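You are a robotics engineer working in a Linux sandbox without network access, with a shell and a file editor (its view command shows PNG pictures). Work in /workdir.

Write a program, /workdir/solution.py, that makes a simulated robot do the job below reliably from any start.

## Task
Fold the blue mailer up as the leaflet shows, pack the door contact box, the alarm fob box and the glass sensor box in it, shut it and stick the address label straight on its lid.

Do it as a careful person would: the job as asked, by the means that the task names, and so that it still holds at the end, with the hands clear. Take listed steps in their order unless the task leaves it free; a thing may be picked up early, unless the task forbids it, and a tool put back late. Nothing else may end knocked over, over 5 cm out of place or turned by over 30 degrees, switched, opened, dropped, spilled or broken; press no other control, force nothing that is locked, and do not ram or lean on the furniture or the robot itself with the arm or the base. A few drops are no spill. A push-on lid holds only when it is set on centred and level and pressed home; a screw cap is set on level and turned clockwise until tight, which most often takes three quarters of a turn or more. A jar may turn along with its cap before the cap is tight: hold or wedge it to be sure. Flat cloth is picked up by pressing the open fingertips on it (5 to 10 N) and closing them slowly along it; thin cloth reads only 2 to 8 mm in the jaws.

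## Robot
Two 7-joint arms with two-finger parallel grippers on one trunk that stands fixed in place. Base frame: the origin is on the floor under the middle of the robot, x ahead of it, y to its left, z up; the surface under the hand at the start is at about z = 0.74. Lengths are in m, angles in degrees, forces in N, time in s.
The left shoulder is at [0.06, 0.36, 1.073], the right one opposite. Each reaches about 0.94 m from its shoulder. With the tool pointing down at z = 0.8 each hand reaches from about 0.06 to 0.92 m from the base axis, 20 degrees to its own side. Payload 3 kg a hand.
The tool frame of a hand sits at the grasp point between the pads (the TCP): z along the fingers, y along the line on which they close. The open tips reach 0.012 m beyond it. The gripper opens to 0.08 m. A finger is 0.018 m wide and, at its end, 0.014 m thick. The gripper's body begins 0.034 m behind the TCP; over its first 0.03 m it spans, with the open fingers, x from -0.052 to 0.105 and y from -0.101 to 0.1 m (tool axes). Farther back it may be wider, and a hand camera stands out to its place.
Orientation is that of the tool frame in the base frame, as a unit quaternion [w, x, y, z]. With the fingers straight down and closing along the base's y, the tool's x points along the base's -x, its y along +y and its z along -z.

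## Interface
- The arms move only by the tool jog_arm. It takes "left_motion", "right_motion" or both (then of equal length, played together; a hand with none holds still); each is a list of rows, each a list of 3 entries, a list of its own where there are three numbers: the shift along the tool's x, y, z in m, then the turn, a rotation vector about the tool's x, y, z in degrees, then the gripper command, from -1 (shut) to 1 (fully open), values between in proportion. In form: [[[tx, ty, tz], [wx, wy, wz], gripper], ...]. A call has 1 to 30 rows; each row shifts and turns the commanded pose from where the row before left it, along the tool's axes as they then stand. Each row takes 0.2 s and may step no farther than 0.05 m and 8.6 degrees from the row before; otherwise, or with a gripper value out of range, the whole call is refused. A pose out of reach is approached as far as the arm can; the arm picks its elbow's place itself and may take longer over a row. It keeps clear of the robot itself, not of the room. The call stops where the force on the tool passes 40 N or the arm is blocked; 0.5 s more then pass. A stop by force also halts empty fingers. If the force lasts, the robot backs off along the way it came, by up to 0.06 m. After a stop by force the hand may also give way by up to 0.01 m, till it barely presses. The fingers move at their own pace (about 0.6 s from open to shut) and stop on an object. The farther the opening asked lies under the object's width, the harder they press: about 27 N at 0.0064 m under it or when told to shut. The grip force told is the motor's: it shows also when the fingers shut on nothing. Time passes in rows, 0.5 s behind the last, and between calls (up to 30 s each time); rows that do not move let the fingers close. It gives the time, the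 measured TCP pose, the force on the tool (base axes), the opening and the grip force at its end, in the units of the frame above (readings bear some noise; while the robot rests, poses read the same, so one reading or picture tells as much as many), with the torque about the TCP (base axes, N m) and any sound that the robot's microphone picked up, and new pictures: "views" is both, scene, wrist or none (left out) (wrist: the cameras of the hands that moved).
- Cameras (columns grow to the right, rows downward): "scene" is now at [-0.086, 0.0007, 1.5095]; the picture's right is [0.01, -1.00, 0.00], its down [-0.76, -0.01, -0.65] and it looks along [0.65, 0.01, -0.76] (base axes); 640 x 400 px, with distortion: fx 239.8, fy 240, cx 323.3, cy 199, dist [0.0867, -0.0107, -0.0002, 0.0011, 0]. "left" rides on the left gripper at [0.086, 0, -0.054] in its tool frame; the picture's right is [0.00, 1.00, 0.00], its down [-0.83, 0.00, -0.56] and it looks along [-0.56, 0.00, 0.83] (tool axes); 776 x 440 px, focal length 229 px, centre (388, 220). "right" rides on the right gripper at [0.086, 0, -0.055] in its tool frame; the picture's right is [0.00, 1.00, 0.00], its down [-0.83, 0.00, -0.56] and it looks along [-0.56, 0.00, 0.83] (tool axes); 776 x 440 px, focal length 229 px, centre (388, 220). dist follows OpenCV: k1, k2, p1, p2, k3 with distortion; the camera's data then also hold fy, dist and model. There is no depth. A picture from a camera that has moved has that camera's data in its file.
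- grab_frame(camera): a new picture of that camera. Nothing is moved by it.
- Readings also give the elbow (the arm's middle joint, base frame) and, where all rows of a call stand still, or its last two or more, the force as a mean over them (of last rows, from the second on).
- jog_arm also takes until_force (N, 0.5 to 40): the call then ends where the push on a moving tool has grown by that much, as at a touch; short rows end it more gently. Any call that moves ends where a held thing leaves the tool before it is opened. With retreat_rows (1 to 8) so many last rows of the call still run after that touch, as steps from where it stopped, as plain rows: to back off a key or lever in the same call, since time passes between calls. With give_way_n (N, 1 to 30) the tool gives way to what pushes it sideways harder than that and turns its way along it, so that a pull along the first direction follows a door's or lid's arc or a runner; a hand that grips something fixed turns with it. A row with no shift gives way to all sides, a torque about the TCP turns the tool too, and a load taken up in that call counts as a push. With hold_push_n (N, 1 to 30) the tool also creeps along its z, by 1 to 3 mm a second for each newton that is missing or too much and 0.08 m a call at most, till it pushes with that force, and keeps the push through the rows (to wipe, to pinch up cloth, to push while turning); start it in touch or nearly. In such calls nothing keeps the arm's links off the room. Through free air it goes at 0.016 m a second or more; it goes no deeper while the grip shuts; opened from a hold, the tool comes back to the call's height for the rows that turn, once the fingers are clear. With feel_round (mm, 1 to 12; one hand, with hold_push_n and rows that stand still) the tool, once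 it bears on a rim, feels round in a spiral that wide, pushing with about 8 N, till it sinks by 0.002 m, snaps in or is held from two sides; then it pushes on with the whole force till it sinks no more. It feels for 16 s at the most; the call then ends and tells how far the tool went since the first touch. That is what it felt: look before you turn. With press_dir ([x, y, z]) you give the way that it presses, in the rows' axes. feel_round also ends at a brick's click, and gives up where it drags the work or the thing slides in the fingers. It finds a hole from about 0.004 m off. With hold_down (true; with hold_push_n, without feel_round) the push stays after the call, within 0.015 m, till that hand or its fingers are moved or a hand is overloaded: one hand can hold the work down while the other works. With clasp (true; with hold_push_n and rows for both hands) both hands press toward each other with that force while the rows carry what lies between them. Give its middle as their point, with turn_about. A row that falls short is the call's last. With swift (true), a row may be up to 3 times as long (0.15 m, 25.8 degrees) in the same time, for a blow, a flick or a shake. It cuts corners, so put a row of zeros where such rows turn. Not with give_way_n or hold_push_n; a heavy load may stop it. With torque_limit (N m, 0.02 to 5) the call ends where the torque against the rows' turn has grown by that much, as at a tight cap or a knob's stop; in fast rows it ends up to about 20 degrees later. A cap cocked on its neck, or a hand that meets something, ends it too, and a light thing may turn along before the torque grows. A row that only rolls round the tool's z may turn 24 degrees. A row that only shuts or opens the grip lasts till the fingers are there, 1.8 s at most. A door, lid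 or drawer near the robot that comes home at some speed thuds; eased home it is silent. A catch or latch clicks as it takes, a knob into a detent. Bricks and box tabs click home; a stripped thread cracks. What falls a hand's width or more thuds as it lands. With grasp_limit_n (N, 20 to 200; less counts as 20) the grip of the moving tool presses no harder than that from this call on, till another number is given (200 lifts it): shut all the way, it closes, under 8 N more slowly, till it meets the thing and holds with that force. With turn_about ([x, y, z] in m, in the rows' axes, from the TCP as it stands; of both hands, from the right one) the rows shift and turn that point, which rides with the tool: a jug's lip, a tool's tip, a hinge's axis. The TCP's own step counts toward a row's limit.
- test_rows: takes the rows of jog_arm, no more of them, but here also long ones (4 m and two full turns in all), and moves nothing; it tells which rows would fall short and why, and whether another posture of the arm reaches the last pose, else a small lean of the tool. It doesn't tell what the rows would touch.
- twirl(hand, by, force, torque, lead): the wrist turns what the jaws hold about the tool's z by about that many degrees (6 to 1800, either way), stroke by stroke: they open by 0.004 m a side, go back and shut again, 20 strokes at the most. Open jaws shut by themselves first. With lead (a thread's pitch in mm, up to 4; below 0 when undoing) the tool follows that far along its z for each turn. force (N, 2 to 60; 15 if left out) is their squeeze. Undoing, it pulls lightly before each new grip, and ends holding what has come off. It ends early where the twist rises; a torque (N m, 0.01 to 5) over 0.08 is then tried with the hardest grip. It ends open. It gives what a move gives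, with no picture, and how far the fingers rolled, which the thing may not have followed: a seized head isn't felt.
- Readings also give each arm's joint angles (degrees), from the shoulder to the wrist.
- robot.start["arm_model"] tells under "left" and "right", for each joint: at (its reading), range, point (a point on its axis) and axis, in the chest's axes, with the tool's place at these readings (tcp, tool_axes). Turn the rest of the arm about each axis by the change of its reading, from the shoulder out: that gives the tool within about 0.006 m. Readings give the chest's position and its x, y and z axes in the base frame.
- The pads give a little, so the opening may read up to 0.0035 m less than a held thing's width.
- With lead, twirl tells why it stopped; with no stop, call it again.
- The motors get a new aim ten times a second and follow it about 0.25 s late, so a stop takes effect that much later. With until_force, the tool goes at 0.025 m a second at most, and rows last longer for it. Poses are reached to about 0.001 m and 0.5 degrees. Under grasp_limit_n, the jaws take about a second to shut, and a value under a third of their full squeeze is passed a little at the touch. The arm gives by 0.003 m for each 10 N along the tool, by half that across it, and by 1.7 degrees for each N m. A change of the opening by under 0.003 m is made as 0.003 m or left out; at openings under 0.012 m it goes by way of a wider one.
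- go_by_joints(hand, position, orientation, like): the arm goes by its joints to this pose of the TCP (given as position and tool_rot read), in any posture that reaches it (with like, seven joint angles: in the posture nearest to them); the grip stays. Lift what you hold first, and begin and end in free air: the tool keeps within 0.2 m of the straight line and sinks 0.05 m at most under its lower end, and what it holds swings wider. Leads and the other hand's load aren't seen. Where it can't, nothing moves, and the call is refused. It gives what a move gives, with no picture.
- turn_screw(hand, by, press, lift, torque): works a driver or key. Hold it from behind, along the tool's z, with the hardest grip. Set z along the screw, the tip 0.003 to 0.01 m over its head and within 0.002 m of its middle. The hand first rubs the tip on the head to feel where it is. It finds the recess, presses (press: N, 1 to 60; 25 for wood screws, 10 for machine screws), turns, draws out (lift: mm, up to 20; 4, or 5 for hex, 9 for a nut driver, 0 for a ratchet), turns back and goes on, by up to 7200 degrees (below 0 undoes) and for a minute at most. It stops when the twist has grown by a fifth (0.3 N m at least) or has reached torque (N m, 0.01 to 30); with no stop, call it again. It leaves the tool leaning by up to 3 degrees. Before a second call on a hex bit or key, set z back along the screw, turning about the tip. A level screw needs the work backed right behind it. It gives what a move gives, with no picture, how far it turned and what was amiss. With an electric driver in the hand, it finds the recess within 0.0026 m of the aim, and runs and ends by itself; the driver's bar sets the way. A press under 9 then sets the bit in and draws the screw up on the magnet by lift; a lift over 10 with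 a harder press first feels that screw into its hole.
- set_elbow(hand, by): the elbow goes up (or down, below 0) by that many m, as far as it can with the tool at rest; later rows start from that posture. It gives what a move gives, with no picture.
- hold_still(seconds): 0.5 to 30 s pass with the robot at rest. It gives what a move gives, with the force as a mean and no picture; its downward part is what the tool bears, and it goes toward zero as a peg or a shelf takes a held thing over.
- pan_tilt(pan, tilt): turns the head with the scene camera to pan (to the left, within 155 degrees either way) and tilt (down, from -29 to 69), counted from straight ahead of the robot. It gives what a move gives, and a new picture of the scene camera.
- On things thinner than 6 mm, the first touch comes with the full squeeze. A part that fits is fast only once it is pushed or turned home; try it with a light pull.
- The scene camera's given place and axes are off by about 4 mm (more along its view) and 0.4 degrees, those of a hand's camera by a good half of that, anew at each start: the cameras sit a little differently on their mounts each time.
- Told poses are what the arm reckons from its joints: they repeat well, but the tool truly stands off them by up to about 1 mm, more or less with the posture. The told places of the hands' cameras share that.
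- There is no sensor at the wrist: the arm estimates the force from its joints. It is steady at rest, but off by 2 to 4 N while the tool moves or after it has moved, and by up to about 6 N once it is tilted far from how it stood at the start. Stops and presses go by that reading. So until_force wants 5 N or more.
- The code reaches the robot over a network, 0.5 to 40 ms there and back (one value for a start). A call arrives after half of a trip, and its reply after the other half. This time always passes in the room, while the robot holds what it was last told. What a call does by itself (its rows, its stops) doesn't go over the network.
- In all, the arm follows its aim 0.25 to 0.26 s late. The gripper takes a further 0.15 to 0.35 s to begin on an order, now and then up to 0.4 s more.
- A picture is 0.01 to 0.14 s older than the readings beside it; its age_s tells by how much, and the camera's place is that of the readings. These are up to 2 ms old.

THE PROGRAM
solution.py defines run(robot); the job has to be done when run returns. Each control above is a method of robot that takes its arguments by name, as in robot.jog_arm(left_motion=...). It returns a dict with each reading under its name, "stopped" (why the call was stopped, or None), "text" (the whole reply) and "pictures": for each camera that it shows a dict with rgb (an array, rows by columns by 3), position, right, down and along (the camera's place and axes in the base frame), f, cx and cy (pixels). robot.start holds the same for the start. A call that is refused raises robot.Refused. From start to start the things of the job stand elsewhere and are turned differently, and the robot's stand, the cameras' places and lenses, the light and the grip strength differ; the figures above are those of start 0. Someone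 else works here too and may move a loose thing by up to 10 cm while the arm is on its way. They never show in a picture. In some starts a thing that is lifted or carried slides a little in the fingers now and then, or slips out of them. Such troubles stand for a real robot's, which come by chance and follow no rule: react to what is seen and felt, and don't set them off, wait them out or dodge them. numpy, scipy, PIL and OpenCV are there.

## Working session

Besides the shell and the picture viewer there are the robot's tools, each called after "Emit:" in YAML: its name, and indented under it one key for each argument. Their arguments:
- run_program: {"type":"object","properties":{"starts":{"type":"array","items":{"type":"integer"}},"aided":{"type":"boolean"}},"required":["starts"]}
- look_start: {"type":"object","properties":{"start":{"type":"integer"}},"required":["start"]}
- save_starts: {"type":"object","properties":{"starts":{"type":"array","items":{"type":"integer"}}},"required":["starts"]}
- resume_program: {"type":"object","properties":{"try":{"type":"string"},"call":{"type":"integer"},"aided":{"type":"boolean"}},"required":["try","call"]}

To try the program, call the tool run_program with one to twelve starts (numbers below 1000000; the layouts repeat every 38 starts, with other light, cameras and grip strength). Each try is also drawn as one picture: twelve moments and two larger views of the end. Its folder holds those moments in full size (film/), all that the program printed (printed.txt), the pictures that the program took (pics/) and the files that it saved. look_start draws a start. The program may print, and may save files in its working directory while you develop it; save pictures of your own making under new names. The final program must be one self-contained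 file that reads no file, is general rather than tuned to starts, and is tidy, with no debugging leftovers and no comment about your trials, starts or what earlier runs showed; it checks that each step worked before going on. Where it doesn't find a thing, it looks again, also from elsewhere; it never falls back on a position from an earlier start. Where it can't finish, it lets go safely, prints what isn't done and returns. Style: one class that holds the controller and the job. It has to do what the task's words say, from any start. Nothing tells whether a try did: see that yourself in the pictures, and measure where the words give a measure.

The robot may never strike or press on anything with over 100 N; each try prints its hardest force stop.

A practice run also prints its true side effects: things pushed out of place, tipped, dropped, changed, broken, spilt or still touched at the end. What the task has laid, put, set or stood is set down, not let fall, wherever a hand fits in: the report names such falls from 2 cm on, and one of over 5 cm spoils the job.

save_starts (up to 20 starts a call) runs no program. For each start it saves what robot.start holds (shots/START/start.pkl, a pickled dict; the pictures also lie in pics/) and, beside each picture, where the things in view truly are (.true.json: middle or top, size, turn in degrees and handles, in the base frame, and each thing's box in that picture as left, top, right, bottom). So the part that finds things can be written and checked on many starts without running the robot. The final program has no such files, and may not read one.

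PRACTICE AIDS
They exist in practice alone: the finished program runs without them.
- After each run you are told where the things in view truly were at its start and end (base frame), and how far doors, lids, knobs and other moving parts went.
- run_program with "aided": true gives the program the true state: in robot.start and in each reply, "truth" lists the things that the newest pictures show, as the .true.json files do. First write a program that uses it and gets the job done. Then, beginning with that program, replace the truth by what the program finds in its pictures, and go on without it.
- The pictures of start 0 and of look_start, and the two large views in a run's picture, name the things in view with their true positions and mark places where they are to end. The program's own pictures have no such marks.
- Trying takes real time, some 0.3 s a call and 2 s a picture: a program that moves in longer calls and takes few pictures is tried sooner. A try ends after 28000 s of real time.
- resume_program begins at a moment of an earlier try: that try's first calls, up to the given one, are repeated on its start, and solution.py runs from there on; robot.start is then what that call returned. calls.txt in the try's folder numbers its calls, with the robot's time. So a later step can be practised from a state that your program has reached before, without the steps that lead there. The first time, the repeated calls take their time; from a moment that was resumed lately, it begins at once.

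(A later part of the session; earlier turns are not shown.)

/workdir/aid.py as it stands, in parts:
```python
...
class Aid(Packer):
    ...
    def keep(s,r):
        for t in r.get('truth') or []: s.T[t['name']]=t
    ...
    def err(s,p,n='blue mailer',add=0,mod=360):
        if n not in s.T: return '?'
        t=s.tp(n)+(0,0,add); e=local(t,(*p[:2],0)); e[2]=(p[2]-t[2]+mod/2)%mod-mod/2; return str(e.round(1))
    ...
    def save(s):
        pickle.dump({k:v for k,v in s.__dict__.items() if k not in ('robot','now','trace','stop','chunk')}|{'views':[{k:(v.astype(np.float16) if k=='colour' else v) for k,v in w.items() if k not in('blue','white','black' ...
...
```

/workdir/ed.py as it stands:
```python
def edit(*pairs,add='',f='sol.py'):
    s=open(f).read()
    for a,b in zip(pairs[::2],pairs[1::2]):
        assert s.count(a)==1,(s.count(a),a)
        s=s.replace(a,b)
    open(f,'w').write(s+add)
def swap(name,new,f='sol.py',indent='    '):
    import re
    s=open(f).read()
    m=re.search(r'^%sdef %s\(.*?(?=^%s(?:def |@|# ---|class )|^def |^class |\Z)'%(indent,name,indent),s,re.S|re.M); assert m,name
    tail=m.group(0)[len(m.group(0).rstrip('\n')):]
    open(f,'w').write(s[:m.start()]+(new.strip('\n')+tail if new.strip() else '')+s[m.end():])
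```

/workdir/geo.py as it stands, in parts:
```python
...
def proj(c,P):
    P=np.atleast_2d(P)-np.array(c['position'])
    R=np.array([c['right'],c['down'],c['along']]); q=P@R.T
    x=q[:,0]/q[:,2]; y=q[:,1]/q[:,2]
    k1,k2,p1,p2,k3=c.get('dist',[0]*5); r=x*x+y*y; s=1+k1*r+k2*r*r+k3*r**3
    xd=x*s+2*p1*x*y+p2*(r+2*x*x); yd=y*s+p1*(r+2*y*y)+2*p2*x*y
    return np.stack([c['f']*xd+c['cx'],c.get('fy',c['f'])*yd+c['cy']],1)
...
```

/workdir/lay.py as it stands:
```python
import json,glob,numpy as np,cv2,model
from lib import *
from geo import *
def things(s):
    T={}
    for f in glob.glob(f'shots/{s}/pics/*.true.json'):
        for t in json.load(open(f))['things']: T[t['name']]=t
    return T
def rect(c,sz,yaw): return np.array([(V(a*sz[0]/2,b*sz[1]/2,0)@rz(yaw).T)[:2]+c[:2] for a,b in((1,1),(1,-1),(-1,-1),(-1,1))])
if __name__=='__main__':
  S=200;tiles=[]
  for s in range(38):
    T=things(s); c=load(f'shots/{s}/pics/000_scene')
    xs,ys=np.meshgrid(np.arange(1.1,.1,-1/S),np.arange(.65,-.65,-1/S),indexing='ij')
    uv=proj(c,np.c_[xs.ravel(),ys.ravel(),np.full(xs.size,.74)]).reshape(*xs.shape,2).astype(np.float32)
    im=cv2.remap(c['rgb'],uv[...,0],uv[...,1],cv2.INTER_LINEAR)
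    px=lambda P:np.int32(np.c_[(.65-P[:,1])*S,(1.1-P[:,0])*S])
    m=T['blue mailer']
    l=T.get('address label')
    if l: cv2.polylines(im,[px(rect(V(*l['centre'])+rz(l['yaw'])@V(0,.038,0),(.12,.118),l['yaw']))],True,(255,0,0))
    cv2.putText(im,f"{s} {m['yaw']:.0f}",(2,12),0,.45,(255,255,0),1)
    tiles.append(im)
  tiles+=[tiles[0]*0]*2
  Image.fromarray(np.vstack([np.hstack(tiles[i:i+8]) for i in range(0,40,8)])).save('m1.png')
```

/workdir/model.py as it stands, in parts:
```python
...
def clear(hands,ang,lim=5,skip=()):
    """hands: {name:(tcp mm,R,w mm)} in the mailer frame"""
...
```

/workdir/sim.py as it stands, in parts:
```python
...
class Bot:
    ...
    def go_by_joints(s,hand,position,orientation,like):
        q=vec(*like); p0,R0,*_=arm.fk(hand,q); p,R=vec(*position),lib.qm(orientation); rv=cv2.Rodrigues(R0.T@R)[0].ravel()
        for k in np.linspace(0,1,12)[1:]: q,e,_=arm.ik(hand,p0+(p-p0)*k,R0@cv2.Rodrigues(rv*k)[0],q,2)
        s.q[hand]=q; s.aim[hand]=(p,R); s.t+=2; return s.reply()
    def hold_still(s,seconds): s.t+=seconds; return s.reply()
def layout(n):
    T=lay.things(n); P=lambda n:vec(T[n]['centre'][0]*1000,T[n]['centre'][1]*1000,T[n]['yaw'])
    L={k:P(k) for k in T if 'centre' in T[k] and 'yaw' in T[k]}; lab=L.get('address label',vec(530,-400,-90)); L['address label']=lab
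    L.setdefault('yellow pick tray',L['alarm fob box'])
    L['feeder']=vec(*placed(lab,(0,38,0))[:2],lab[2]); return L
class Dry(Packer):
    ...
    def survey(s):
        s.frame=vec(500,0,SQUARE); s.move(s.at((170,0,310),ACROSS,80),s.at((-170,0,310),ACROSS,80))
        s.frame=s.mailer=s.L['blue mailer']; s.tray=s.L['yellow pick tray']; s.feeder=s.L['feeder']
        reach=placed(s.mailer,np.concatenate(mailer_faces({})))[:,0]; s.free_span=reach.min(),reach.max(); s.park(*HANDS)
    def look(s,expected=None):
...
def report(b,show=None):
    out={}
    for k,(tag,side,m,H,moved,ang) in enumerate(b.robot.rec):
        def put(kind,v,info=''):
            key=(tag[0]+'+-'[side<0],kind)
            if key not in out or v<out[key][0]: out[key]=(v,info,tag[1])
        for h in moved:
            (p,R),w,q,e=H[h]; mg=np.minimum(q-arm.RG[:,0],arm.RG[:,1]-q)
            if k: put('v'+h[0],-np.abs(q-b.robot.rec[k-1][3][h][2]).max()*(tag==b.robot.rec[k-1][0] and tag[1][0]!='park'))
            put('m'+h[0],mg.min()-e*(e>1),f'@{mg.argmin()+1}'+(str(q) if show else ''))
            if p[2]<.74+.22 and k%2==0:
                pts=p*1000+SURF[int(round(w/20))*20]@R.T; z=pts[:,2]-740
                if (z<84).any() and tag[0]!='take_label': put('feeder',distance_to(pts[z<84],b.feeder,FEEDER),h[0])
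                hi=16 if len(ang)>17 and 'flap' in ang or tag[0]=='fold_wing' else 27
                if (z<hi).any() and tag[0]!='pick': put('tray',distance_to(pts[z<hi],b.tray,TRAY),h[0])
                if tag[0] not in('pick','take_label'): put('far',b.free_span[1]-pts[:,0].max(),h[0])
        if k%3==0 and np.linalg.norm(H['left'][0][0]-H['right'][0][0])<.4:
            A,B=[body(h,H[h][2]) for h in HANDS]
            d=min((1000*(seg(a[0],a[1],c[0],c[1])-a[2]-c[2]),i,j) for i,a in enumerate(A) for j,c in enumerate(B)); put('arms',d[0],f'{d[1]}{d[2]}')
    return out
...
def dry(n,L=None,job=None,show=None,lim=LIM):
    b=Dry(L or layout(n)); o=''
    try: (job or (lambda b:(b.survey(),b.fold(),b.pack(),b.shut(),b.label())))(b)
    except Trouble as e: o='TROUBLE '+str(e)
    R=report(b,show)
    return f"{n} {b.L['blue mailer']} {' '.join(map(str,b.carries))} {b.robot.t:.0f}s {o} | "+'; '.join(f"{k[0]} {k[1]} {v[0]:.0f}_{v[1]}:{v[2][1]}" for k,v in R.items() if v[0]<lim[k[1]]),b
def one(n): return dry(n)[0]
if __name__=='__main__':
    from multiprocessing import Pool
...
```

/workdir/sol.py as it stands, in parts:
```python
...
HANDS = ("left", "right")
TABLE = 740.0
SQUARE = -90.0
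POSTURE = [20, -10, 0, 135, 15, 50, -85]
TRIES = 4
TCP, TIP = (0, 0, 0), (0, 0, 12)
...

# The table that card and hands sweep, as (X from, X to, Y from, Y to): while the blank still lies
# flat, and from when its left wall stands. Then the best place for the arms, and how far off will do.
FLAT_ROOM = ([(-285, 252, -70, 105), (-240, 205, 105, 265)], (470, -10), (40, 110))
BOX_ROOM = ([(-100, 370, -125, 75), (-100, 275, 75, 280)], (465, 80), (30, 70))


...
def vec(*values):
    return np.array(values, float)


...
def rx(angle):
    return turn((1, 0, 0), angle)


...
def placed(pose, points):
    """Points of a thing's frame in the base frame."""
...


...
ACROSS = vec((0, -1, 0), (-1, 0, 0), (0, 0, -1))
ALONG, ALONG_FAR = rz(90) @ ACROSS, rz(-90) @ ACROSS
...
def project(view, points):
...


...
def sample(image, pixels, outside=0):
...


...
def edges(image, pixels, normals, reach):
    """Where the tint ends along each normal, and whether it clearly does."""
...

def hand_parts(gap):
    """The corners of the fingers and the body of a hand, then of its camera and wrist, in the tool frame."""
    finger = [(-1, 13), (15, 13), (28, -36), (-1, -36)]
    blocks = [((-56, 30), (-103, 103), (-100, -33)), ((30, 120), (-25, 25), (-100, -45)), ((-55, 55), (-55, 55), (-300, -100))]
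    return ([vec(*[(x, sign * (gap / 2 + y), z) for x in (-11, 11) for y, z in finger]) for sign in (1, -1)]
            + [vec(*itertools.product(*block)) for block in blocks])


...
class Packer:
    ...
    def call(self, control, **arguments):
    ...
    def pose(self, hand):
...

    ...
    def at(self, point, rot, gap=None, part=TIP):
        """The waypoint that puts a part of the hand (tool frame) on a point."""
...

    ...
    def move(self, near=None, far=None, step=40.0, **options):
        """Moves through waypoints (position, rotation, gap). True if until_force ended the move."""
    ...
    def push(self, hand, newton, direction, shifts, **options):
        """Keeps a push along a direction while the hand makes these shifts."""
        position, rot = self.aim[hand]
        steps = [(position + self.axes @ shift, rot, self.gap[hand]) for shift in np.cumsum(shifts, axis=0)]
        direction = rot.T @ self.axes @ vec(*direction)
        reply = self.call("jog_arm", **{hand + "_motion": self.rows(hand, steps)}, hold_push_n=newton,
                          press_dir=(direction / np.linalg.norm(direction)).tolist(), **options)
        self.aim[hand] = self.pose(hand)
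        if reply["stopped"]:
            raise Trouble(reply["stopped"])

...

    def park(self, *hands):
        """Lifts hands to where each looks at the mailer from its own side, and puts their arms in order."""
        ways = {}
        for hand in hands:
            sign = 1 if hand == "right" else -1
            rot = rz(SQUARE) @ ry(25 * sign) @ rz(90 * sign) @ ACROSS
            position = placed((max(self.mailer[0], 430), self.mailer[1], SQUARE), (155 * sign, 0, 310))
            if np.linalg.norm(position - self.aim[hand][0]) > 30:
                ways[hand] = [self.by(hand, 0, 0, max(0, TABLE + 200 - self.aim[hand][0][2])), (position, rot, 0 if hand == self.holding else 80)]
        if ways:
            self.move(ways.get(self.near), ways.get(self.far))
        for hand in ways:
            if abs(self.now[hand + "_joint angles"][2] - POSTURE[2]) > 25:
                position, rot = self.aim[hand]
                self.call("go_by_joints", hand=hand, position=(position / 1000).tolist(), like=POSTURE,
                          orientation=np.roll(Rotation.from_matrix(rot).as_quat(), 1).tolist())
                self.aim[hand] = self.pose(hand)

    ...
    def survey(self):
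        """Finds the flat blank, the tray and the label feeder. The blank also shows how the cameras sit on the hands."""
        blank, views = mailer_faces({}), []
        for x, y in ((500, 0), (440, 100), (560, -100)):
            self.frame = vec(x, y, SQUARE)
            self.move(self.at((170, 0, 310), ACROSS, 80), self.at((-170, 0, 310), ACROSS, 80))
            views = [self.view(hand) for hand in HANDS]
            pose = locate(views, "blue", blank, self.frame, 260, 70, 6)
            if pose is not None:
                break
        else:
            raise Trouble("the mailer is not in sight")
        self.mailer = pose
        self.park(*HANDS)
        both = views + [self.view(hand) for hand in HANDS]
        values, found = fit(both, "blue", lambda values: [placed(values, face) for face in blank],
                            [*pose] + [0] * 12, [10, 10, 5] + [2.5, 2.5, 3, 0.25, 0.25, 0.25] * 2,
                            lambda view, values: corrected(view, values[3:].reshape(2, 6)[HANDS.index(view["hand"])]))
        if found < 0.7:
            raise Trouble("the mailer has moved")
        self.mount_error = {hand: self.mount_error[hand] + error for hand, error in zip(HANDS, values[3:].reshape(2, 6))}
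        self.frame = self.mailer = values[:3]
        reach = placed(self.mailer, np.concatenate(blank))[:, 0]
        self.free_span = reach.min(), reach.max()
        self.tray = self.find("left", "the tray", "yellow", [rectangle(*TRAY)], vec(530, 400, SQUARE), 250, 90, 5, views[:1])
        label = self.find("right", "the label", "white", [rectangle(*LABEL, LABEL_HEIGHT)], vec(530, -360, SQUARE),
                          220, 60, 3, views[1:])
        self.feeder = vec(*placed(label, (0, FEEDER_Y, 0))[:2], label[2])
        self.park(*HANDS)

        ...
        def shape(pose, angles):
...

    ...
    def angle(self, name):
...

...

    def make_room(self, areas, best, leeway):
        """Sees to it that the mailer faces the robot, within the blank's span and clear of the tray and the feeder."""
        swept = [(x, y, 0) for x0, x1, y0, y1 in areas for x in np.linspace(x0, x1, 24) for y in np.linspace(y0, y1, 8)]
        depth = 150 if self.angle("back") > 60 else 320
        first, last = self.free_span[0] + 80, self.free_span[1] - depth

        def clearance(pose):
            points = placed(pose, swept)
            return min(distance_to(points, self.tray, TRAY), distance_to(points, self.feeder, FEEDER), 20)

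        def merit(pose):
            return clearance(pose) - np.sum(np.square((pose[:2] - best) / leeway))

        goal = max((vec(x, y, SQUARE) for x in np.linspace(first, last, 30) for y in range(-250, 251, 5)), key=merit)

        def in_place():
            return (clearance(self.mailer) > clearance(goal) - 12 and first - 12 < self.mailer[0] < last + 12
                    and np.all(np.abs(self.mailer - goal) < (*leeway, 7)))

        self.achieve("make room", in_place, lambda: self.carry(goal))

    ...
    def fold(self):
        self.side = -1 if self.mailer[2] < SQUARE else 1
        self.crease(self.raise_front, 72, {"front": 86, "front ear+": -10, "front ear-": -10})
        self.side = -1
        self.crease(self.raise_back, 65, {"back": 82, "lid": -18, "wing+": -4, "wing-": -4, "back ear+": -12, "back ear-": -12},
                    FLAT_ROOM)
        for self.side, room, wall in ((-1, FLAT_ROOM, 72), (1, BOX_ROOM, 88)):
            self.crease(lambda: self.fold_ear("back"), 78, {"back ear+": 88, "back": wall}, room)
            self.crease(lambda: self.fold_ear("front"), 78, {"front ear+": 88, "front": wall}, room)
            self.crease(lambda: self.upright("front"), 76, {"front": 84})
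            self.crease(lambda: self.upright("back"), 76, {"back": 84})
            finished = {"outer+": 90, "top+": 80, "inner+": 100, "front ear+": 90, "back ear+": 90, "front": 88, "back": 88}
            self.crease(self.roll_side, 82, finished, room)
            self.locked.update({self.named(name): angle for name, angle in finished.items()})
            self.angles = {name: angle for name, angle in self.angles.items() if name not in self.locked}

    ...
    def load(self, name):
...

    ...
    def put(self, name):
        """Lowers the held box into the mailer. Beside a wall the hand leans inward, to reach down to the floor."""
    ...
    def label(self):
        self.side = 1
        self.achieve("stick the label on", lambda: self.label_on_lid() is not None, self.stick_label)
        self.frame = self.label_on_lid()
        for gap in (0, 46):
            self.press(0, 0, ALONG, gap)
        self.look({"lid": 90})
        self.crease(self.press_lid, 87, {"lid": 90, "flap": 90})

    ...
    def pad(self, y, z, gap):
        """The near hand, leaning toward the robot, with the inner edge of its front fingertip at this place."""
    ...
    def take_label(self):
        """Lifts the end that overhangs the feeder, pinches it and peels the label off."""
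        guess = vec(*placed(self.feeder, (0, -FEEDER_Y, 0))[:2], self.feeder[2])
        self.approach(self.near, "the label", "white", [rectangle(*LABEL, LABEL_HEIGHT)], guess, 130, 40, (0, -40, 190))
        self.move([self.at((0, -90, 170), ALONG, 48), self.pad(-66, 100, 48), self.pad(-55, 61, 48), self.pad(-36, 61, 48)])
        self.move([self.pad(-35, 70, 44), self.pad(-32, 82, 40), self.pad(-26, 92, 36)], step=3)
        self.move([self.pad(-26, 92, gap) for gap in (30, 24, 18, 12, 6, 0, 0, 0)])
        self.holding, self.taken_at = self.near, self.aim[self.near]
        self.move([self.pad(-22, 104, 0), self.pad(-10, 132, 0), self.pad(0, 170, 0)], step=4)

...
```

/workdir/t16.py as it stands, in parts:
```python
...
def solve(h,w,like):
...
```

```bash
cd /workdir; cat > t17.py <<'E'
from sim import *
from t16 import solve
arm.RG[:]=[[-400,400]]*7
for n in range(38):
    b=Dry(layout(n)); b.frame=b.L['blue mailer']; o='%2d %s'%(n,b.frame)
    for b.side in (1,-1):
        def q(w,h=None): return solve(h or b.near,w,[20,30,0,130,0,20,-60])[0]
        Q=np.array([q(b.at(p,rx(l)@ACROSS,0,(-9,0,12))) for p,l in (((55,-145,14),20),((55,-95,42),32),((55,-60,52),32))])
        P=q(b.at((-45,18,3),rx(-35)@ACROSS),b.far)
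        o+=' | %+d q6 %4.0f q4 %3.0f pin q4 %3.0f'%(b.side,Q[:,5].min(),Q[:,3].max(),P[3])
    b.side=1; b.frame=b.L['address label']; o+=' | lab'
    for l in (35,25,18):
        Q=np.array([solve('right',b.at((0,y,z),rx(l)@ALONG,48,(0,-np.sign(ALONG[1,1])*24,12)),[0,30,0,130,0,20,-90])[0] for y,z in((-55,61),(-60,100))]); o+=' %4.0f/%3.0f'%(Q[:,5].min(),Q[:,3].max())
    print(o)
E
python t17.py
```

```text
 0 [ 537.  -74. -111.] | +1 q6    3 q4 148 pin q4  52 | -1 q6  -30 q4 145 pin q4 104 | lab  -21/155   -9/152   -0/148
 1 [ 513. -159.  -61.] | +1 q6  -43 q4 168 pin q4  86 | -1 q6   36 q4 109 pin q4 100 | lab  -33/156  -16/152   -4/149
 2 [ 543.   88. -109.] | +1 q6   20 q4 126 pin q4  86 | -1 q6  -44 q4 161 pin q4  83 | lab  -36/163  -19/159   -8/156
 3 [ 533.  107. -105.] | +1 q6   18 q4 127 pin q4  92 | -1 q6  -47 q4 163 pin q4  79 | lab  -18/153   -7/150    2/146
 4 [ 461. -162. -104.] | +1 q6  -44 q4 167 pin q4  62 | -1 q6   -7 q4 138 pin q4 123 | lab  -34/157  -17/154   -5/150
 5 [527. -77. -98.] | +1 q6  -30 q4 154 pin q4  67 | -1 q6  -17 q4 142 pin q4 100 | lab  -29/154  -13/151   -2/147
 6 [577.  50. -96.] | +1 q6    1 q4 136 pin q4  75 | -1 q6  -34 q4 151 pin q4  67 | lab  -10/140    0/136    8/133
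 7 [ 492. -126. -100.] | +1 q6  -40 q4 162 pin q4  65 | -1 q6   -8 q4 140 pin q4 113 | lab  -36/167  -19/166   -9/161
 8 [ 431.   38. -111.] | +1 q6   18 q4 141 pin q4 106 | -1 q6  -55 q4 169 pin q4 115 | lab  -35/173  -21/172  -11/167
 9 [ 524.  -81. -115.] | +1 q6    6 q4 148 pin q4  52 | -1 q6  -31 q4 146 pin q4 109 | lab  -15/150   -5/147    3/144
10 [490. -38. -74.] | +1 q6  -46 q4 162 pin q4 101 | -1 q6   12 q4 140 pin q4  94 | lab  -49/176  -29/174  -16/170
11 [ 558.  -83. -122.] | +1 q6   13 q4 141 pin q4  11 | -1 q6  -28 q4 142 pin q4 106 | lab  -32/157  -16/154   -5/151
12 [468. -73. -90.] | +1 q6  -44 q4 162 pin q4  91 | -1 q6   -0 q4 144 pin q4 110 | lab  -44/182  -28/180  -17/180
13 [466. -38. -96.] | +1 q6  -30 q4 154 pin q4  94 | -1 q6  -30 q4 150 pin q4 109 | lab  -47/175  -28/172  -15/168
14 [558. -49. -60.] | +1 q6  -37 q4 155 pin q4  92 | -1 q6   25 q4 123 pin q4  71 | lab  -32/156  -16/153   -4/149
15 [ 478.   40. -108.] | +1 q6   14 q4 140 pin q4  97 | -1 q6  -48 q4 164 pin q4 104 | lab  -44/173  -26/170  -14/167
16 [478.  41. -84.] | +1 q6  -28 q4 149 pin q4 107 | -1 q6  -30 q4 154 pin q4  90 | lab  -28/164  -15/161   -5/157
17 [ 597. -140. -111.] | +1 q6  -11 q4 148 pin q4  24 | -1 q6  -14 q4 130 pin q4  93 | lab  -20/143   -6/139    4/136
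18 [581.  91. -79.] | +1 q6  -14 q4 136 pin q4  88 | -1 q6  -22 q4 149 pin q4  13 | lab  -26/147  -10/143    1/140
19 [506. -48. -77.] | +1 q6  -45 q4 161 pin q4  94 | -1 q6   10 q4 139 pin q4  93 | lab  -30/163  -16/161   -6/157
20 [ 535.   30. -110.] | +1 q6   14 q4 135 pin q4  79 | -1 q6  -41 q4 156 pin q4  94 | lab  -23/157  -10/154   -1/150
21 [370. -11. -80.] | +1 q6  -50 q4 164 pin q4 124 | -1 q6  -30 q4 153 pin q4 118 | lab  -30/172  -18/172   -9/167
22 [437. -11. -77.] | +1 q6  -47 q4 162 pin q4 113 | -1 q6    8 q4 149 pin q4 104 | lab  -51/183  -32/178  -19/179
23 [476. -42. -86.] | +1 q6  -42 q4 159 pin q4  96 | -1 q6    0 q4 146 pin q4 103 | lab  -41/172  -24/169  -12/165
24 [ 391.   45. -113.] | +1 q6   22 q4 142 pin q4 114 | -1 q6  -62 q4 173 pin q4 122 | lab  -49/177  -29/174  -16/168
25 [ 558.  -27. -138.] | +1 q6   33 q4 124 pin q4  40 | -1 q6  -24 q4 144 pin q4 110 | lab  -38/163  -20/160   -8/157
26 [ 452.   10. -133.] | +1 q6   32 q4 132 pin q4  92 | -1 q6  -43 q4 164 pin q4 125 | lab  -26/165  -14/163   -5/158
27 [484. -84. -67.] | +1 q6  -51 q4 168 pin q4 100 | -1 q6   23 q4 129 pin q4 100 | lab  -26/155  -12/152   -2/148
28 [503. -16. -70.] | +1 q6  -43 q4 159 pin q4 103 | -1 q6   13 q4 140 pin q4  86 | lab  -30/172  -17/171   -9/166
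29 [574.  39. -93.] | +1 q6   -5 q4 139 pin q4  76 | -1 q6  -31 q4 149 pin q4  67 | lab  -17/150   -5/146    3/143
30 [519. -74. -72.] | +1 q6  -46 q4 162 pin q4  90 | -1 q6   17 q4 131 pin q4  91 | lab  -25/155  -11/152   -1/149
31 [ 441. -110.  -74.] | +1 q6  -61 q4 174 pin q4 101 | -1 q6   21 q4 132 pin q4 114 | lab  -32/166  -18/164   -8/160
32 [492. -68. -70.] | +1 q6  -49 q4 165 pin q4  99 | -1 q6   19 q4 133 pin q4  96 | lab  -23/165  -12/163   -4/158
33 [545.  42. -57.] | +1 q6  -33 q4 148 pin q4 106 | -1 q6   18 q4 137 pin q4  50 | lab  -20/149   -7/145    2/142
34 [ 561.   46. -103.] | +1 q6    9 q4 135 pin q4  76 | -1 q6  -38 q4 154 pin q4  79 | lab   -4/138    4/135   11/132
35 [556. -55. -72.] | +1 q6  -40 q4 156 pin q4  83 | -1 q6   15 q4 131 pin q4  77 | lab  -24/160  -11/158   -3/153
36 [499. -23. -72.] | +1 q6  -44 q4 160 pin q4 102 | -1 q6   12 q4 141 pin q4  89 | lab  -52/180  -32/177  -18/172
37 [ 575.  -14. -118.] | +1 q6   17 q4 133 pin q4  45 | -1 q6  -32 q4 147 pin q4  94 | lab  -13/159   -5/156    1/153
```

```bash
cd /workdir; cat > t18.py <<'E'
from sim import *
rng=np.random.default_rng(0)
def best(h,w,N=60):
    out=[]
    for i in range(N):
        q=arm.MID+arm.HALF*rng.uniform(-.8,.8,7); q,e,m=arm.ik(h,w[0]/1000,w[1],q,40)
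        if e>.5: continue
        for k in range(60): q,e,m=arm.ik(h,w[0]/1000,w[1],q,2,{**arm.PAR,'lim':.25,'pw':9})
        if e<1: out.append((m.min(),q,arm.fk(h,q)[2][3]*1000))
    out.sort(key=lambda o:-o[0]); keep=[]
    for o in out:
        if all(np.abs(o[1]-k[1]).max()>50 for k in keep): keep.append(o)
    return keep[:4]
for n in (12,22,36,6):
    b=Dry(layout(n)); b.frame=b.L['address label']
    for l in (35,):
        for m,q,el in best('right',b.at((0,-45,65),rx(l)@ALONG,48,(0,-np.sign(ALONG[1,1])*24,12))): print(n,l,'%.0f'%m,q,el)
E
python t18.py; grep -n "def take_label" -A32 sol_old.py | cut -c1-170 | head -60
```

```text
12 35 9 [-126.   53.   64.  165. -137.   16.  -45.] [ -39. -625. 1236.]
12 35 8 [  53.  -55. -116.  166. -135.   18.  -49.] [ -51. -627. 1226.]
12 35 4 [ 118.    5. -127.  168.  130.   26.  115.] [ 128. -347. 1392.]
22 35 11 [ -35.   -1.   36.  163. -148.   19.   75.] [ 140. -356. 1390.]
22 35 10 [  41.   -1.  -40.  164. -147.   20.   73.] [ 140. -361. 1390.]
22 35 8 [ 119.   58.  -68.  166.  140.   27. -148.] [ -10.  -74. 1215.]
22 35 8 [ -60.  -59.  113.  166.  140.   28. -146.] [ -17.  -72. 1206.]
36 35 11 [ -97.   40.   77.  163. -143.   33.   17.] [ 114. -584. 1305.]
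36 35 11 [  83.  -41. -103.  163. -143.   34.   16.] [ 111. -589. 1300.]
36 35 9 [ 113.   62.  -72.  165.  140.   42. -167.] [  16.  -62. 1201.]
36 35 9 [ -66.  -63.  108.  165.  140.   42. -166.] [  13.  -61. 1195.]
6 35 49 [ 11.  26.   0. 125. -95.  18.  33.] [ 268. -320. 1322.]
6 35 47 [ -38.   39.   52.  127. -107.   42.   26.] [ 288. -455. 1286.]
6 35 42 [  83.   57.  -55.  125.   91.   11. -110.] [ 165.  -81. 1206.]
6 35 37 [ 126.  -62. -109.  129. -117.   63.   18.] [ 294. -551. 1198.]
```

```bash
cd /workdir; ls runs/070_start58/pics | head; cat geo.py | head -30; cat t10.py | head -30; cat > t19.py <<'E'
from sim import *
from t16 import solve
arm.RG[:]=[[-400,400]]*7
A=[];B=[]
for n in range(38):
    b=Dry(layout(n)); b.frame=b.L['blue mailer']
    for b.side in (1,-1):
        def span(h,w): return np.linalg.norm(w[0]-210*w[1][:,2]-(60,360 if h=='left' else -360,1073))
        w=b.at((55,-95,42),rx(32)@ACROSS,0,(-9,0,12)); A.append((span(b.near,w),solve(b.near,w,[20,30,0,130,0,20,-60])[0][5]))
        w=b.at((-45,18,3),rx(-35)@ACROSS); B.append((span(b.far,w),solve(b.far,w,[20,30,0,130,0,20,-60])[0][3]))
print(np.array(sorted(A))[::3].T); print(np.array(sorted(B))[-14:].T)
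E
python t19.py
```

```text
000_left.json
000_left.png
000_right.json
000_right.png
000_scene.json
000_scene.png
002_left.json
002_left.png
003_right.json
003_right.png
import numpy as np, json, cv2
from PIL import Image
def load(p):
    c=json.load(open(p+'.json')); c['rgb']=np.array(Image.open(p+'.png').convert('RGB')); return c
def ray(c,uv):
    uv=np.atleast_2d(np.array(uv,float))
    K=np.array([[c['f'],0,c['cx']],[0,c.get('fy',c['f']),c['cy']],[0,0,1]])
    n=cv2.undistortPoints(uv.reshape(-1,1,2),K,np.array(c.get('dist',[0]*5),float)).reshape(-1,2)
    return n[:,:1]*np.array(c['right'])+n[:,1:]*np.array(c['down'])+np.array(c['along'])
def hit(c,uv,z):
    d=ray(c,uv); p=np.array(c['position']); return p+d*((z-p[2])/d[:,2:])
def proj(c,P):
    P=np.atleast_2d(P)-np.array(c['position'])
    R=np.array([c['right'],c['down'],c['along']]); q=P@R.T
    x=q[:,0]/q[:,2]; y=q[:,1]/q[:,2]
    k1,k2,p1,p2,k3=c.get('dist',[0]*5); r=x*x+y*y; s=1+k1*r+k2*r*r+k3*r**3
    xd=x*s+2*p1*x*y+p2*(r+2*x*x); yd=y*s+p1*(r+2*y*y)+2*p2*x*y
    return np.stack([c['f']*xd+c['cx'],c.get('fy',c['f'])*yd+c['cy']],1)
def tri(cs,uvs):
    A=np.zeros((3,3));b=np.zeros(3)
    for c,uv in zip(cs,uvs):
        d=ray(c,uv)[0];d/=np.linalg.norm(d);M=np.eye(3)-np.outer(d,d);A+=M;b+=M@np.array(c['position'])
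    return np.linalg.solve(A,b)
import glob,numpy as np
from PIL import Image
for d in sorted(glob.glob('runs/069*')):
    for h in ('left','right'):
        R=[]
        for f in sorted(glob.glob(f'{d}/pics/*{h}.png')):
            rgb=np.array(Image.open(f).convert('RGB')).astype(np.float32); c=np.median(rgb[-25:,200:-200],(0,1))+1; b=rgb[:280]/c
            g=(b.min(2)>.75*b.max(2))&(rgb[:280].max(2)>70); t=np.median(rgb[:280][g],0); k=t/c
            R.append([*t,k[0]/k[1],k[2]/k[1],g.mean()])
        R=np.array(R); print(d[-2:],h[0],R[:,:3].min(0),R[:,:3].max(0),R[:,3:].min(0).round(2),R[:,3:5].max(0).round(2))
[[253. 287. 310. 318. 328. 332. 345. 359. 370. 381. 397. 406. 416. 424. 434. 449. 462. 466. 470. 474. 490. 508. 518. 529. 544. 632.]
 [-61. -55. -43. -40. -47. -46. -44. -30. -30. -38. -34. -31.   5.   2. -30. -17.  24.  30.  18.  -7.   1.  22.  20.  40.  22.  40.]]
[[747. 757. 757. 759. 761. 769. 783. 784. 786. 791. 796. 814. 819. 870.]
 [ 71.  67.  67.  67.  65.  62.  52.  52.  50.  45.  40.  13.  11.  24.]]
```

```bash
cd /workdir; cat > e3.py <<'E'
from ed import *
edit('''# The table that card and hands sweep, as (X from, X to, Y from, Y to): while the blank still lies
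# flat, and from when its left wall stands. Then the best place for the arms, and how far off will do.
FLAT_ROOM = ([(-285, 252, -70, 105), (-240, 205, 105, 265)], (470, -10), (40, 110))
BOX_ROOM = ([(-100, 370, -125, 75), (-100, 275, 75, 280)], (465, 80), (30, 70))
''','''# A room is the table that card and hands sweep, as (X from, X to, Y from, Y to) with the depth needed
# behind the mailer's middle, then the place that suits the arms best and how far off it will do.
LID_ROOM = [(-285, 252, -70, 105), (-240, 205, 105, 265)], 320, (470, -10), (45, 110)
LEFT_ROOM = [(-285, 252, -125, 105)], 170, (470, -10), (45, 110)
BOX_ROOM = [(-100, 370, -125, 75), (-100, 275, 75, 280)], 220, (465, 80), (30, 70)
''',
'POSTURE = [20, -10, 0, 135, 15, 50, -85]\n','''SHOULDERS = {"left": (60, 360, 1073), "right": (60, -360, 1073)}
POSTURE = [20, -10, 0, 135, 15, 50, -85]
POSTURE_FLIPPED = [-80, 30, 70, 150, -130, 40, 20]
''',
'def make_room(self, areas, best, leeway):','def make_room(self, areas, depth, best, leeway):',
"within the blank's span and clear of the tray and the feeder","well on the table and clear of the other things",
'''        depth = 150 if self.angle("back") > 60 else 320
        first, last = self.free_span[0] + 80, self.free_span[1] - depth
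''','''        first = self.free_span[0] + 75
        last = max(self.free_span[1] - depth, first)
''','FEEDER), 20)','FEEDER), 14)','clearance(goal) - 12','clearance(goal) - 9',
'''"back ear-": -12},
                    FLAT_ROOM)''','''"back ear-": -12},
                    LID_ROOM)''','(-1, FLAT_ROOM, 72)','(-1, LEFT_ROOM, 72)',
'''        reach = placed(self.mailer, np.concatenate(blank))[:, 0]
        self.free_span = reach.min(), reach.max()
''','''        self.free_span = table_edge(both[2:], self.mailer), placed(self.mailer, np.concatenate(blank))[:, 0].max()
''',
'def hand_parts(gap):','''def table_edge(views, pose):
    """How near to the robot the table reaches in front of a pose: beyond it there is neither grey nor blue."""
    x, y = np.meshgrid(np.arange(pose[0], 200, -4), pose[1] + np.arange(-250, 251, 10), indexing="ij")
    seen = table = 0
    for view in views:
        pixels = project(view, np.stack([x, y, np.full_like(x, TABLE)], -1))
        r, _, b = np.moveaxis(sample(view["colour"], pixels), 2, 0)
        visible = sample(view["hidden"], pixels, 1) < 0.5
        seen, table = seen + visible.sum(1), table + (visible & (b > 0.5) & (r < 1.15 * b)).sum(1)
    return x[np.argmax(np.append(table[:-1] <= 0.5 * seen[:-1], True)), 0]


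def hand_parts(gap):''',
'''                position, rot = self.aim[hand]
                self.call("go_by_joints", hand=hand, position=(position / 1000).tolist(), like=POSTURE,
                          orientation=np.roll(Rotation.from_matrix(rot).as_quat(), 1).tolist())
                self.aim[hand] = self.pose(hand)
''','''                self.swing_arm(hand, self.aim[hand], POSTURE)
''',
'    def park(self, *hands):','''    def swing_arm(self, hand, waypoint, posture):
        """Goes through free air by the joints, to end in the posture nearest to the given one."""
        position, rot = waypoint[:2]
        self.call("go_by_joints", hand=hand, position=(position / 1000).tolist(), like=posture,
                  orientation=np.roll(Rotation.from_matrix(rot).as_quat(), 1).tolist())
        self.aim[hand] = self.pose(hand)

    def stretch(self, hand, waypoint):
        """How far the wrist is from the shoulder at a waypoint."""
        return np.linalg.norm(waypoint[0] - 210 * waypoint[1][:, 2] - SHOULDERS[hand])

    def park(self, *hands):''',
'        self.side = -1 if self.mailer[2] < SQUARE else 1\n','''        def ease(side):
            self.side = side
            return min(self.stretch(self.near, self.at((55, -95, 42), rx(32) @ ACROSS)) - 400,
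                       805 - self.stretch(self.far, self.at((-45, 18, 3), rx(-35) @ ACROSS)))

        self.side = max((1, -1), key=ease)
''',
'''        self.move([self.at((0, -90, 170), ALONG, 48), self.pad(-66, 100, 48),''','''        self.move([self.pad(-66, 190, 48), self.pad(-66, 100, 48),''',
'''guess, 130, 40, (0, -40, 190))
''','''guess, 130, 40, (0, -40, 190))
        self.move(self.at((0, -40, 280), ACROSS, 48))
        self.swing_arm(self.near, self.pad(-66, 280, 48), POSTURE_FLIPPED)
''')
edit("s.free_span=reach.min(),reach.max()","s.free_span=s.L['edge'],reach.max()",
"    L['feeder']=","    L['edge']=EDGE[n]\n    L['feeder']=",
"def layout(n):","EDGE=pickle.load(open('/workdir/edges.pkl','rb'))\ndef layout(n):",
"put('far',b.free_span[1]-pts[:,0].max(),h[0])","put('far',b.free_span[1]-np.r_[0,pts[z<230,0]].max(),h[0])",
"        for k in np.linspace(0,1,12)[1:]: q,e,_=arm.ik(hand,p0+(p-p0)*k,R0@cv2.Rodrigues(rv*k)[0],q,2)\n","        for k in np.linspace(0,1,12)[1:]: q,e,_=arm.ik(hand,p0+(p-p0)*k,R0@cv2.Rodrigues(rv*k)[0],q,2)\n        for k in range(40): q,e,_=arm.ik(hand,p,R,q,2,{**arm.PAR,'k':.2,'rest':vec(*like)})\n        s.err[hand]=e\n",f='sim.py')
E
python e3.py; cat > t20.py <<'E'
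import glob,pickle,geo
from sol import *
E={}
for s in range(38):
    c=geo.load(f'shots/{s}/pics/000_scene'); xs,ys=np.meshgrid(np.arange(.5,.15,-.002),np.arange(-.3,.3,.01),indexing='ij')
    uv=geo.proj(c,np.c_[xs.ravel(),ys.ravel(),np.full(xs.size,.74)]).reshape(*xs.shape,2).astype(np.float32)
    im=cv2.remap(c['rgb'],uv[...,0],uv[...,1],cv2.INTER_LINEAR).astype(float); b=np.percentile(im[...,2],70,axis=1)
    E[s]=xs[np.argmax(b<.86*np.median(b[:20])),0]*1000
pickle.dump(E,open('edges.pkl','wb')); print({k:int(v) for k,v in E.items()})
import lay
for d in sorted(glob.glob('runs/06[6-9]*')+glob.glob('runs/070*')):
    n=int(d.split('start')[1])%38; F=sorted(f for f in glob.glob(d+'/pics/*.png') if 'scene' not in f)[4:6]; views=[]
    for f in F:
        p=geo.load(f[:-4]); rgb=p['rgb'].astype(np.float32)
        v={'hidden':np.zeros(rgb.shape[:2],np.float32),'position':vec(*p['position'])*1000,'f':p['f'],'axes':vec(p['right'],p['down'],p['along']),'centre':vec(p['cx'],p['cy'])}
        v['hidden'][300:]=1; bal=rgb/(np.median(rgb[-25:,200:-200],(0,1))+1); g=(bal.min(2)>.75*bal.max(2))&(rgb.max(2)>70)&(v['hidden']==0); v['colour']=rgb/np.median(rgb[g],0); views.append(v)
    m=lay.things(n)['blue mailer']['centre']
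    print(n,int(E[n]),int(table_edge(views,vec(*m)*1000)),end=' | ')
E
python t20.py
```

```text
{0: 339, 1: 381, 2: 377, 3: 337, 4: 335, 5: 335, 6: 389, 7: 281, 8: 285, 9: 377, 10: 277, 11: 431, 12: 231, 13: 333, 14: 393, 15: 333, 16: 329, 17: 375, 18: 445, 19: 339, 20: 329, 21: 241, 22: 237, 23: 341, 24: 243, 25: 379, 26: 285, 27: 335, 28: 279, 29: 439, 30: 327, 31: 277, 32: 329, 33: 381, 34: 387, 35: 277, 36: 283, 37: 335}
24 243 235 | 37 335 335 | Traceback (most recent call last):
  File "/workdir/t20.py", line 18, in <module>
    print(n,int(E[n]),int(table_edge(views,vec(*m)*1000)),end=' | ')
                          ~~~~~~~~~~^^^^^^^^^^^^^^^^^^^^
  File "/workdir/sol.py", line 333, in table_edge
    return x[np.argmax(np.append(table[:-1] <= 0.5 * seen[:-1], True)), 0]
                                 ~~~~~^^^^^
TypeError: 'int' object is not subscriptable
```

```bash
cd /workdir; sed -i "s/    m=lay.things(n)\['blue mailer'\]\['centre'\]/    if len(views)<2: continue\n&/" t20.py; python t20.py | tail -1; echo; export OMP_NUM_THREADS=1; time python sim.py | cut -c1-300 | sed 's/ 8..s / /' | grep -v '| $'
```

```text
24 243 235 | 37 335 335 | 1 381 377 | 6 389 385 | 12 231 288 | 20 329 335 | 25 379 386 | 26 285 280 | 33 381 381 | 37 335 335 | 12 231 236 | 20 329 335 | 33 381 381 | 
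4 [461 -162 -104] [456 -95] [466 75] | take_wing- far -22_l:824; raise_back- far -16_l:803
8 [431  38 -111] [408 20] [471 20] [461 135] | tuck- far -17_l:1039
12 [468 -73 -90] [458 -45] [463 80] | take_wing- far -22_l:824; raise_back- far -16_l:803; take_label+ vr -81_:1129; take_label+ mr -40_@2:1129
14 [558 -49 -60] [469 -60] [469 80] | raise_front- arms -13_30:523
15 [478  40 -108] [472 10] [465 125] | take_wing- far -22_l:824
21 [370 -11 -80] [354  0] [475  5] [466 125] | raise_front- vl -37_:789; fold_wing+ far -45_r:1039; fold_wing- far -50_l:1039; bend_flap- far -29_l:1065; tuck- far -76_l:1039
22 [437 -11 -77] [433 -10] [464 90] | take_wing- far -22_l:824; raise_back- far -16_l:803; pick- vl -62_:991; take_label+ vr -83_:1129; take_label+ mr -46_@2:1129
24 [391  45 -113] [379 55] [451 60] [464 185] | carry- vl -37_:737; take_wing- far -19_l:824; fold_wing+ far -29_r:1039; fold_wing- far -33_l:1039; tuck- far -59_l:1039
26 [452  10 -133] [404 -35] [474 -50] [464 80] | take_wing- far -22_l:824; tuck- far -39_l:1039
27 [484 -84 -67] [433 -100] [467 80] | take_label+ mr -29_@1:1129
31 [441 -110 -74] [433 -130] [466 50] | take_wing- far -19_l:824
36 [499 -23 -72] [470 -20] [464 105] | pick- vl -50_:991; take_label+ vr -51_:1129; take_label+ mr -23_@2:1129
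real	2m51.745s
user	5m39.514s
sys	0m0.408s
```

```bash
cd /workdir; sed -i 's/(-240, 205, 105, 265)\], 320/(-240, 205, 105, 265)], 330/' sol.py; cat > t21.py <<'E'
from sim import *
import sys
def job(b):
    b.survey(); b.frame=b.mailer=vec(465,80,-90); b.park(*HANDS); b.robot.rec.clear(); b.label()
def show(n):
    o,b=dry(n,job=job); last=None
    for k,(tag,side,m,H,moved,ang) in enumerate(b.robot.rec):
        if 'right' in moved and tag[1][0] in('take_label','stick_label') and (k%10==0 or tag!=last): print(tag[1][1],H['right'][0][0]*1000,H['right'][2],'%.0f'%H['right'][3]); last=tag
def one(a):
    n,like=a; sol.POSTURE_FLIPPED=like; o,b=dry(n,job=job); R=report(b)
    return min(v[0] for k,v in R.items() if k[1]=='mr' and 'label' in k[0]),min(v[0] for k,v in R.items() if k[1]=='arms')
if __name__=='__main__':
    show(12)
    from multiprocessing import Pool
    for like in ([-80,30,70,150,-130,40,20],[-100,45,70,160,-140,30,0],[-60,25,60,160,-145,25,50],[110,55,-70,160,140,35,-150]):
        print(like,np.array(Pool(2).map(one,[(n,like) for n in (12,22,36,27,13,24,10,6,17,25,31,34)])).T)
E
python t21.py
```

```text
1127 [ 357. -419.  971.] [-11. -37.   0. 169.   0.  48. -31.] 0
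1129 [ 345. -423. 1014.] [-151.   99.  110.  174.  -72.   68.  -87.] 28
1129 [ 345. -423.  989.] [-151.   99.  102.  174.  -78.   68.  -88.] 35
1129 [ 345. -423.  871.] [-138.   40.   77.  170. -128.    5.  -49.] 0
1129 [ 370. -414.  825.] [-125.   56.   63.  165. -136.   19.  -47.] 0
1130 [ 373. -413.  827.] [-125.   55.   64.  164. -136.   19.  -46.] 0
1130 [ 376. -412.  848.] [-127.   52.   70.  166. -131.   16.  -47.] 0
1131 [ 376. -412.  850.] [-127.   51.   70.  166. -130.   16.  -47.] 0
1131 [ 364. -416.  842.] [-129.   51.   68.  166. -133.   15.  -48.] 0
1133 [ 365. -416.  845.] [-129.   51.   68.  167. -132.   15.  -48.] 0
1133 [ 376. -412.  875.] [-132.   45.   78.  167. -123.   11.  -48.] 0
1133 [ 387. -408.  912.] [-139.   33.   93.  169. -109.    1.  -52.] 0
1143 [ 394. -370.  920.] [-136.   41.   98.  171. -110.   11.  -43.] 0
1143 [ 404. -296.  921.] [-120.   47.  101.  170. -115.   26.  -21.] 0
1143 [454.  53. 925.] [-22.  39.  76. 130. -93.  58.  22.] 0
1144 [458.  80. 920.] [-15.  42.  73. 125. -93.  61.  22.] 0
1144 [459.  80. 897.] [-13.  44.  70. 125. -96.  61.  24.] 0
1144 [438.  80. 864.] [ -9.  46.  67. 126. -99.  61.  29.] 0
1147 [435.  80. 839.] [  -7.   48.   64.  126. -102.   62.   32.] 0
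1147 [440.  80. 843.] [  -7.   48.   64.  125. -102.   61.   31.] 0
1148 [440.  80. 845.] [  -8.   48.   65.  125. -102.   61.   31.] 0
1148 [430.  80. 852.] [  -8.   47.   66.  127. -101.   62.   31.] 0
1148 [411.  80. 856.] [  -8.   45.   67.  129. -100.   63.   33.] 0
1149 [405.  80. 880.] [-11.  43.  71. 130. -96.  63.  31.] 0
[-80, 30, 70, 150, -130, 40, 20] [[-40. -46. -23. -29.   3.   1.   2.  26.  12.  12.  12.  26.]
 [ 35.  35.  35.  35.  35.  35.  35.  35.  35.  35.  35.  35.]]
[-100, 45, 70, 160, -140, 30, 0] [[-22. -46. -63. -29.   3.   1.   2.  25.  10.  12.  12.  25.]
 [ 35.  35.  35.  35.  35.  35.  35.  35.  35.  35.  35.  35.]]
[-60, 25, 60, 160, -145, 25, 50] [[ -22. -186.  -23.    0.    3.  -15.    1.   29.  -67.   12. -186.   32.]
 [  35.    4.   35.   35.   35.   35.   35.   35.    5.   35.    4.   35.]]
[110, 55, -70, 160, 140, 35, -150] [[ -73. -149.  -73.   13.    3.    1.    2.   11.   19.   16.   12.    8.]
 [ -33.  -33.  -33.   35.   35.   35.   35.   35.   35.   35.   35.   35.]]
```

```bash
cd /workdir; ls -d runs/*start44; grep -n "white from" *.py | cut -c1-120; for d in runs/06*start44; do grep -n -i "pack\|^A \|put" $d/log.txt | cut -c1-150 | head -12; done
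```

```text
runs/069_start44
sol.py:182:            like = ramp(np.minimum(r, b), *view.get("white from", (0.6, 1.0)))
sol_070.py:174:            like = ramp(np.minimum(r, b), *view.get("white from", (0.6, 1.0)))
15:A door c201 [662 458 -36] e[0.8 -1.7 -0.1]
16:L put c207 1.00 e[-1.8 2.8 -0.5] Lt80/94 Li100/86
17:L pack c213 0.96 e[-1.4 1.2 -0.1] Lt80/93 Li100/86
18:Could not pack the door contact box at this try: the door contact box is not in sight
21:L pack c227 0.82 e[1.4 0.9 0.2] Lt80/93 Li100/86
22:A alarm c231 [597 499 -33] e[1 -2.1 0.2]
23:L put c237 1.00 e[-1.3 1.5 -0.1] Lt80/93 Li100/86
24:L pack c244 0.98 e[-0.1 1.2 0.1] Lt80/93 Li100/86
25:A glass c248 [531 541 -30] e[0.6 -2 -0.7]
26:L put c254 1.00 e[-1.2 1.1 0.1] Lt80/93 Li100/86
27:L pack c261 0.97 e[-0.2 1 0.1] Lt80/93 Li100/86
```

```bash
cd /workdir; ls runs/069_start44/pics | grep -E '^(21[0-9]|22[5-7]|26[01]).*png' | tr '\n' ' '; cat > t22.py <<'E'
import glob,geo,sys
from sol import *
from PIL import Image
T=[]
for n in ('212','213','226','227','260','261'):
    for f in glob.glob(f'runs/069_start44/pics/{n}_*.png'):
        im=np.array(Image.open(f).convert('RGB')); T.append(im[40:300,230:546])
Image.fromarray(np.vstack([np.hstack(T[0::2]),np.hstack(T[1::2])])).save('m0.png')
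E
python t22.py
```

```text
261_left.png Traceback (most recent call last):
  File "/workdir/t22.py", line 8, in <module>
    Image.fromarray(np.vstack([np.hstack(T[0::2]),np.hstack(T[1::2])])).save('m0.png')
                                                  ~~~~~~~~~^^^^^^^^^
    return _nx.concatenate(arrs, 1, dtype=dtype, casting=casting)
           ~~~~~~~~~~~~~~~^^^^^^^^^^^^^^^^^^^^^^^^^^^^^^^^^^^^^^^
ValueError: need at least one array to concatenate
```

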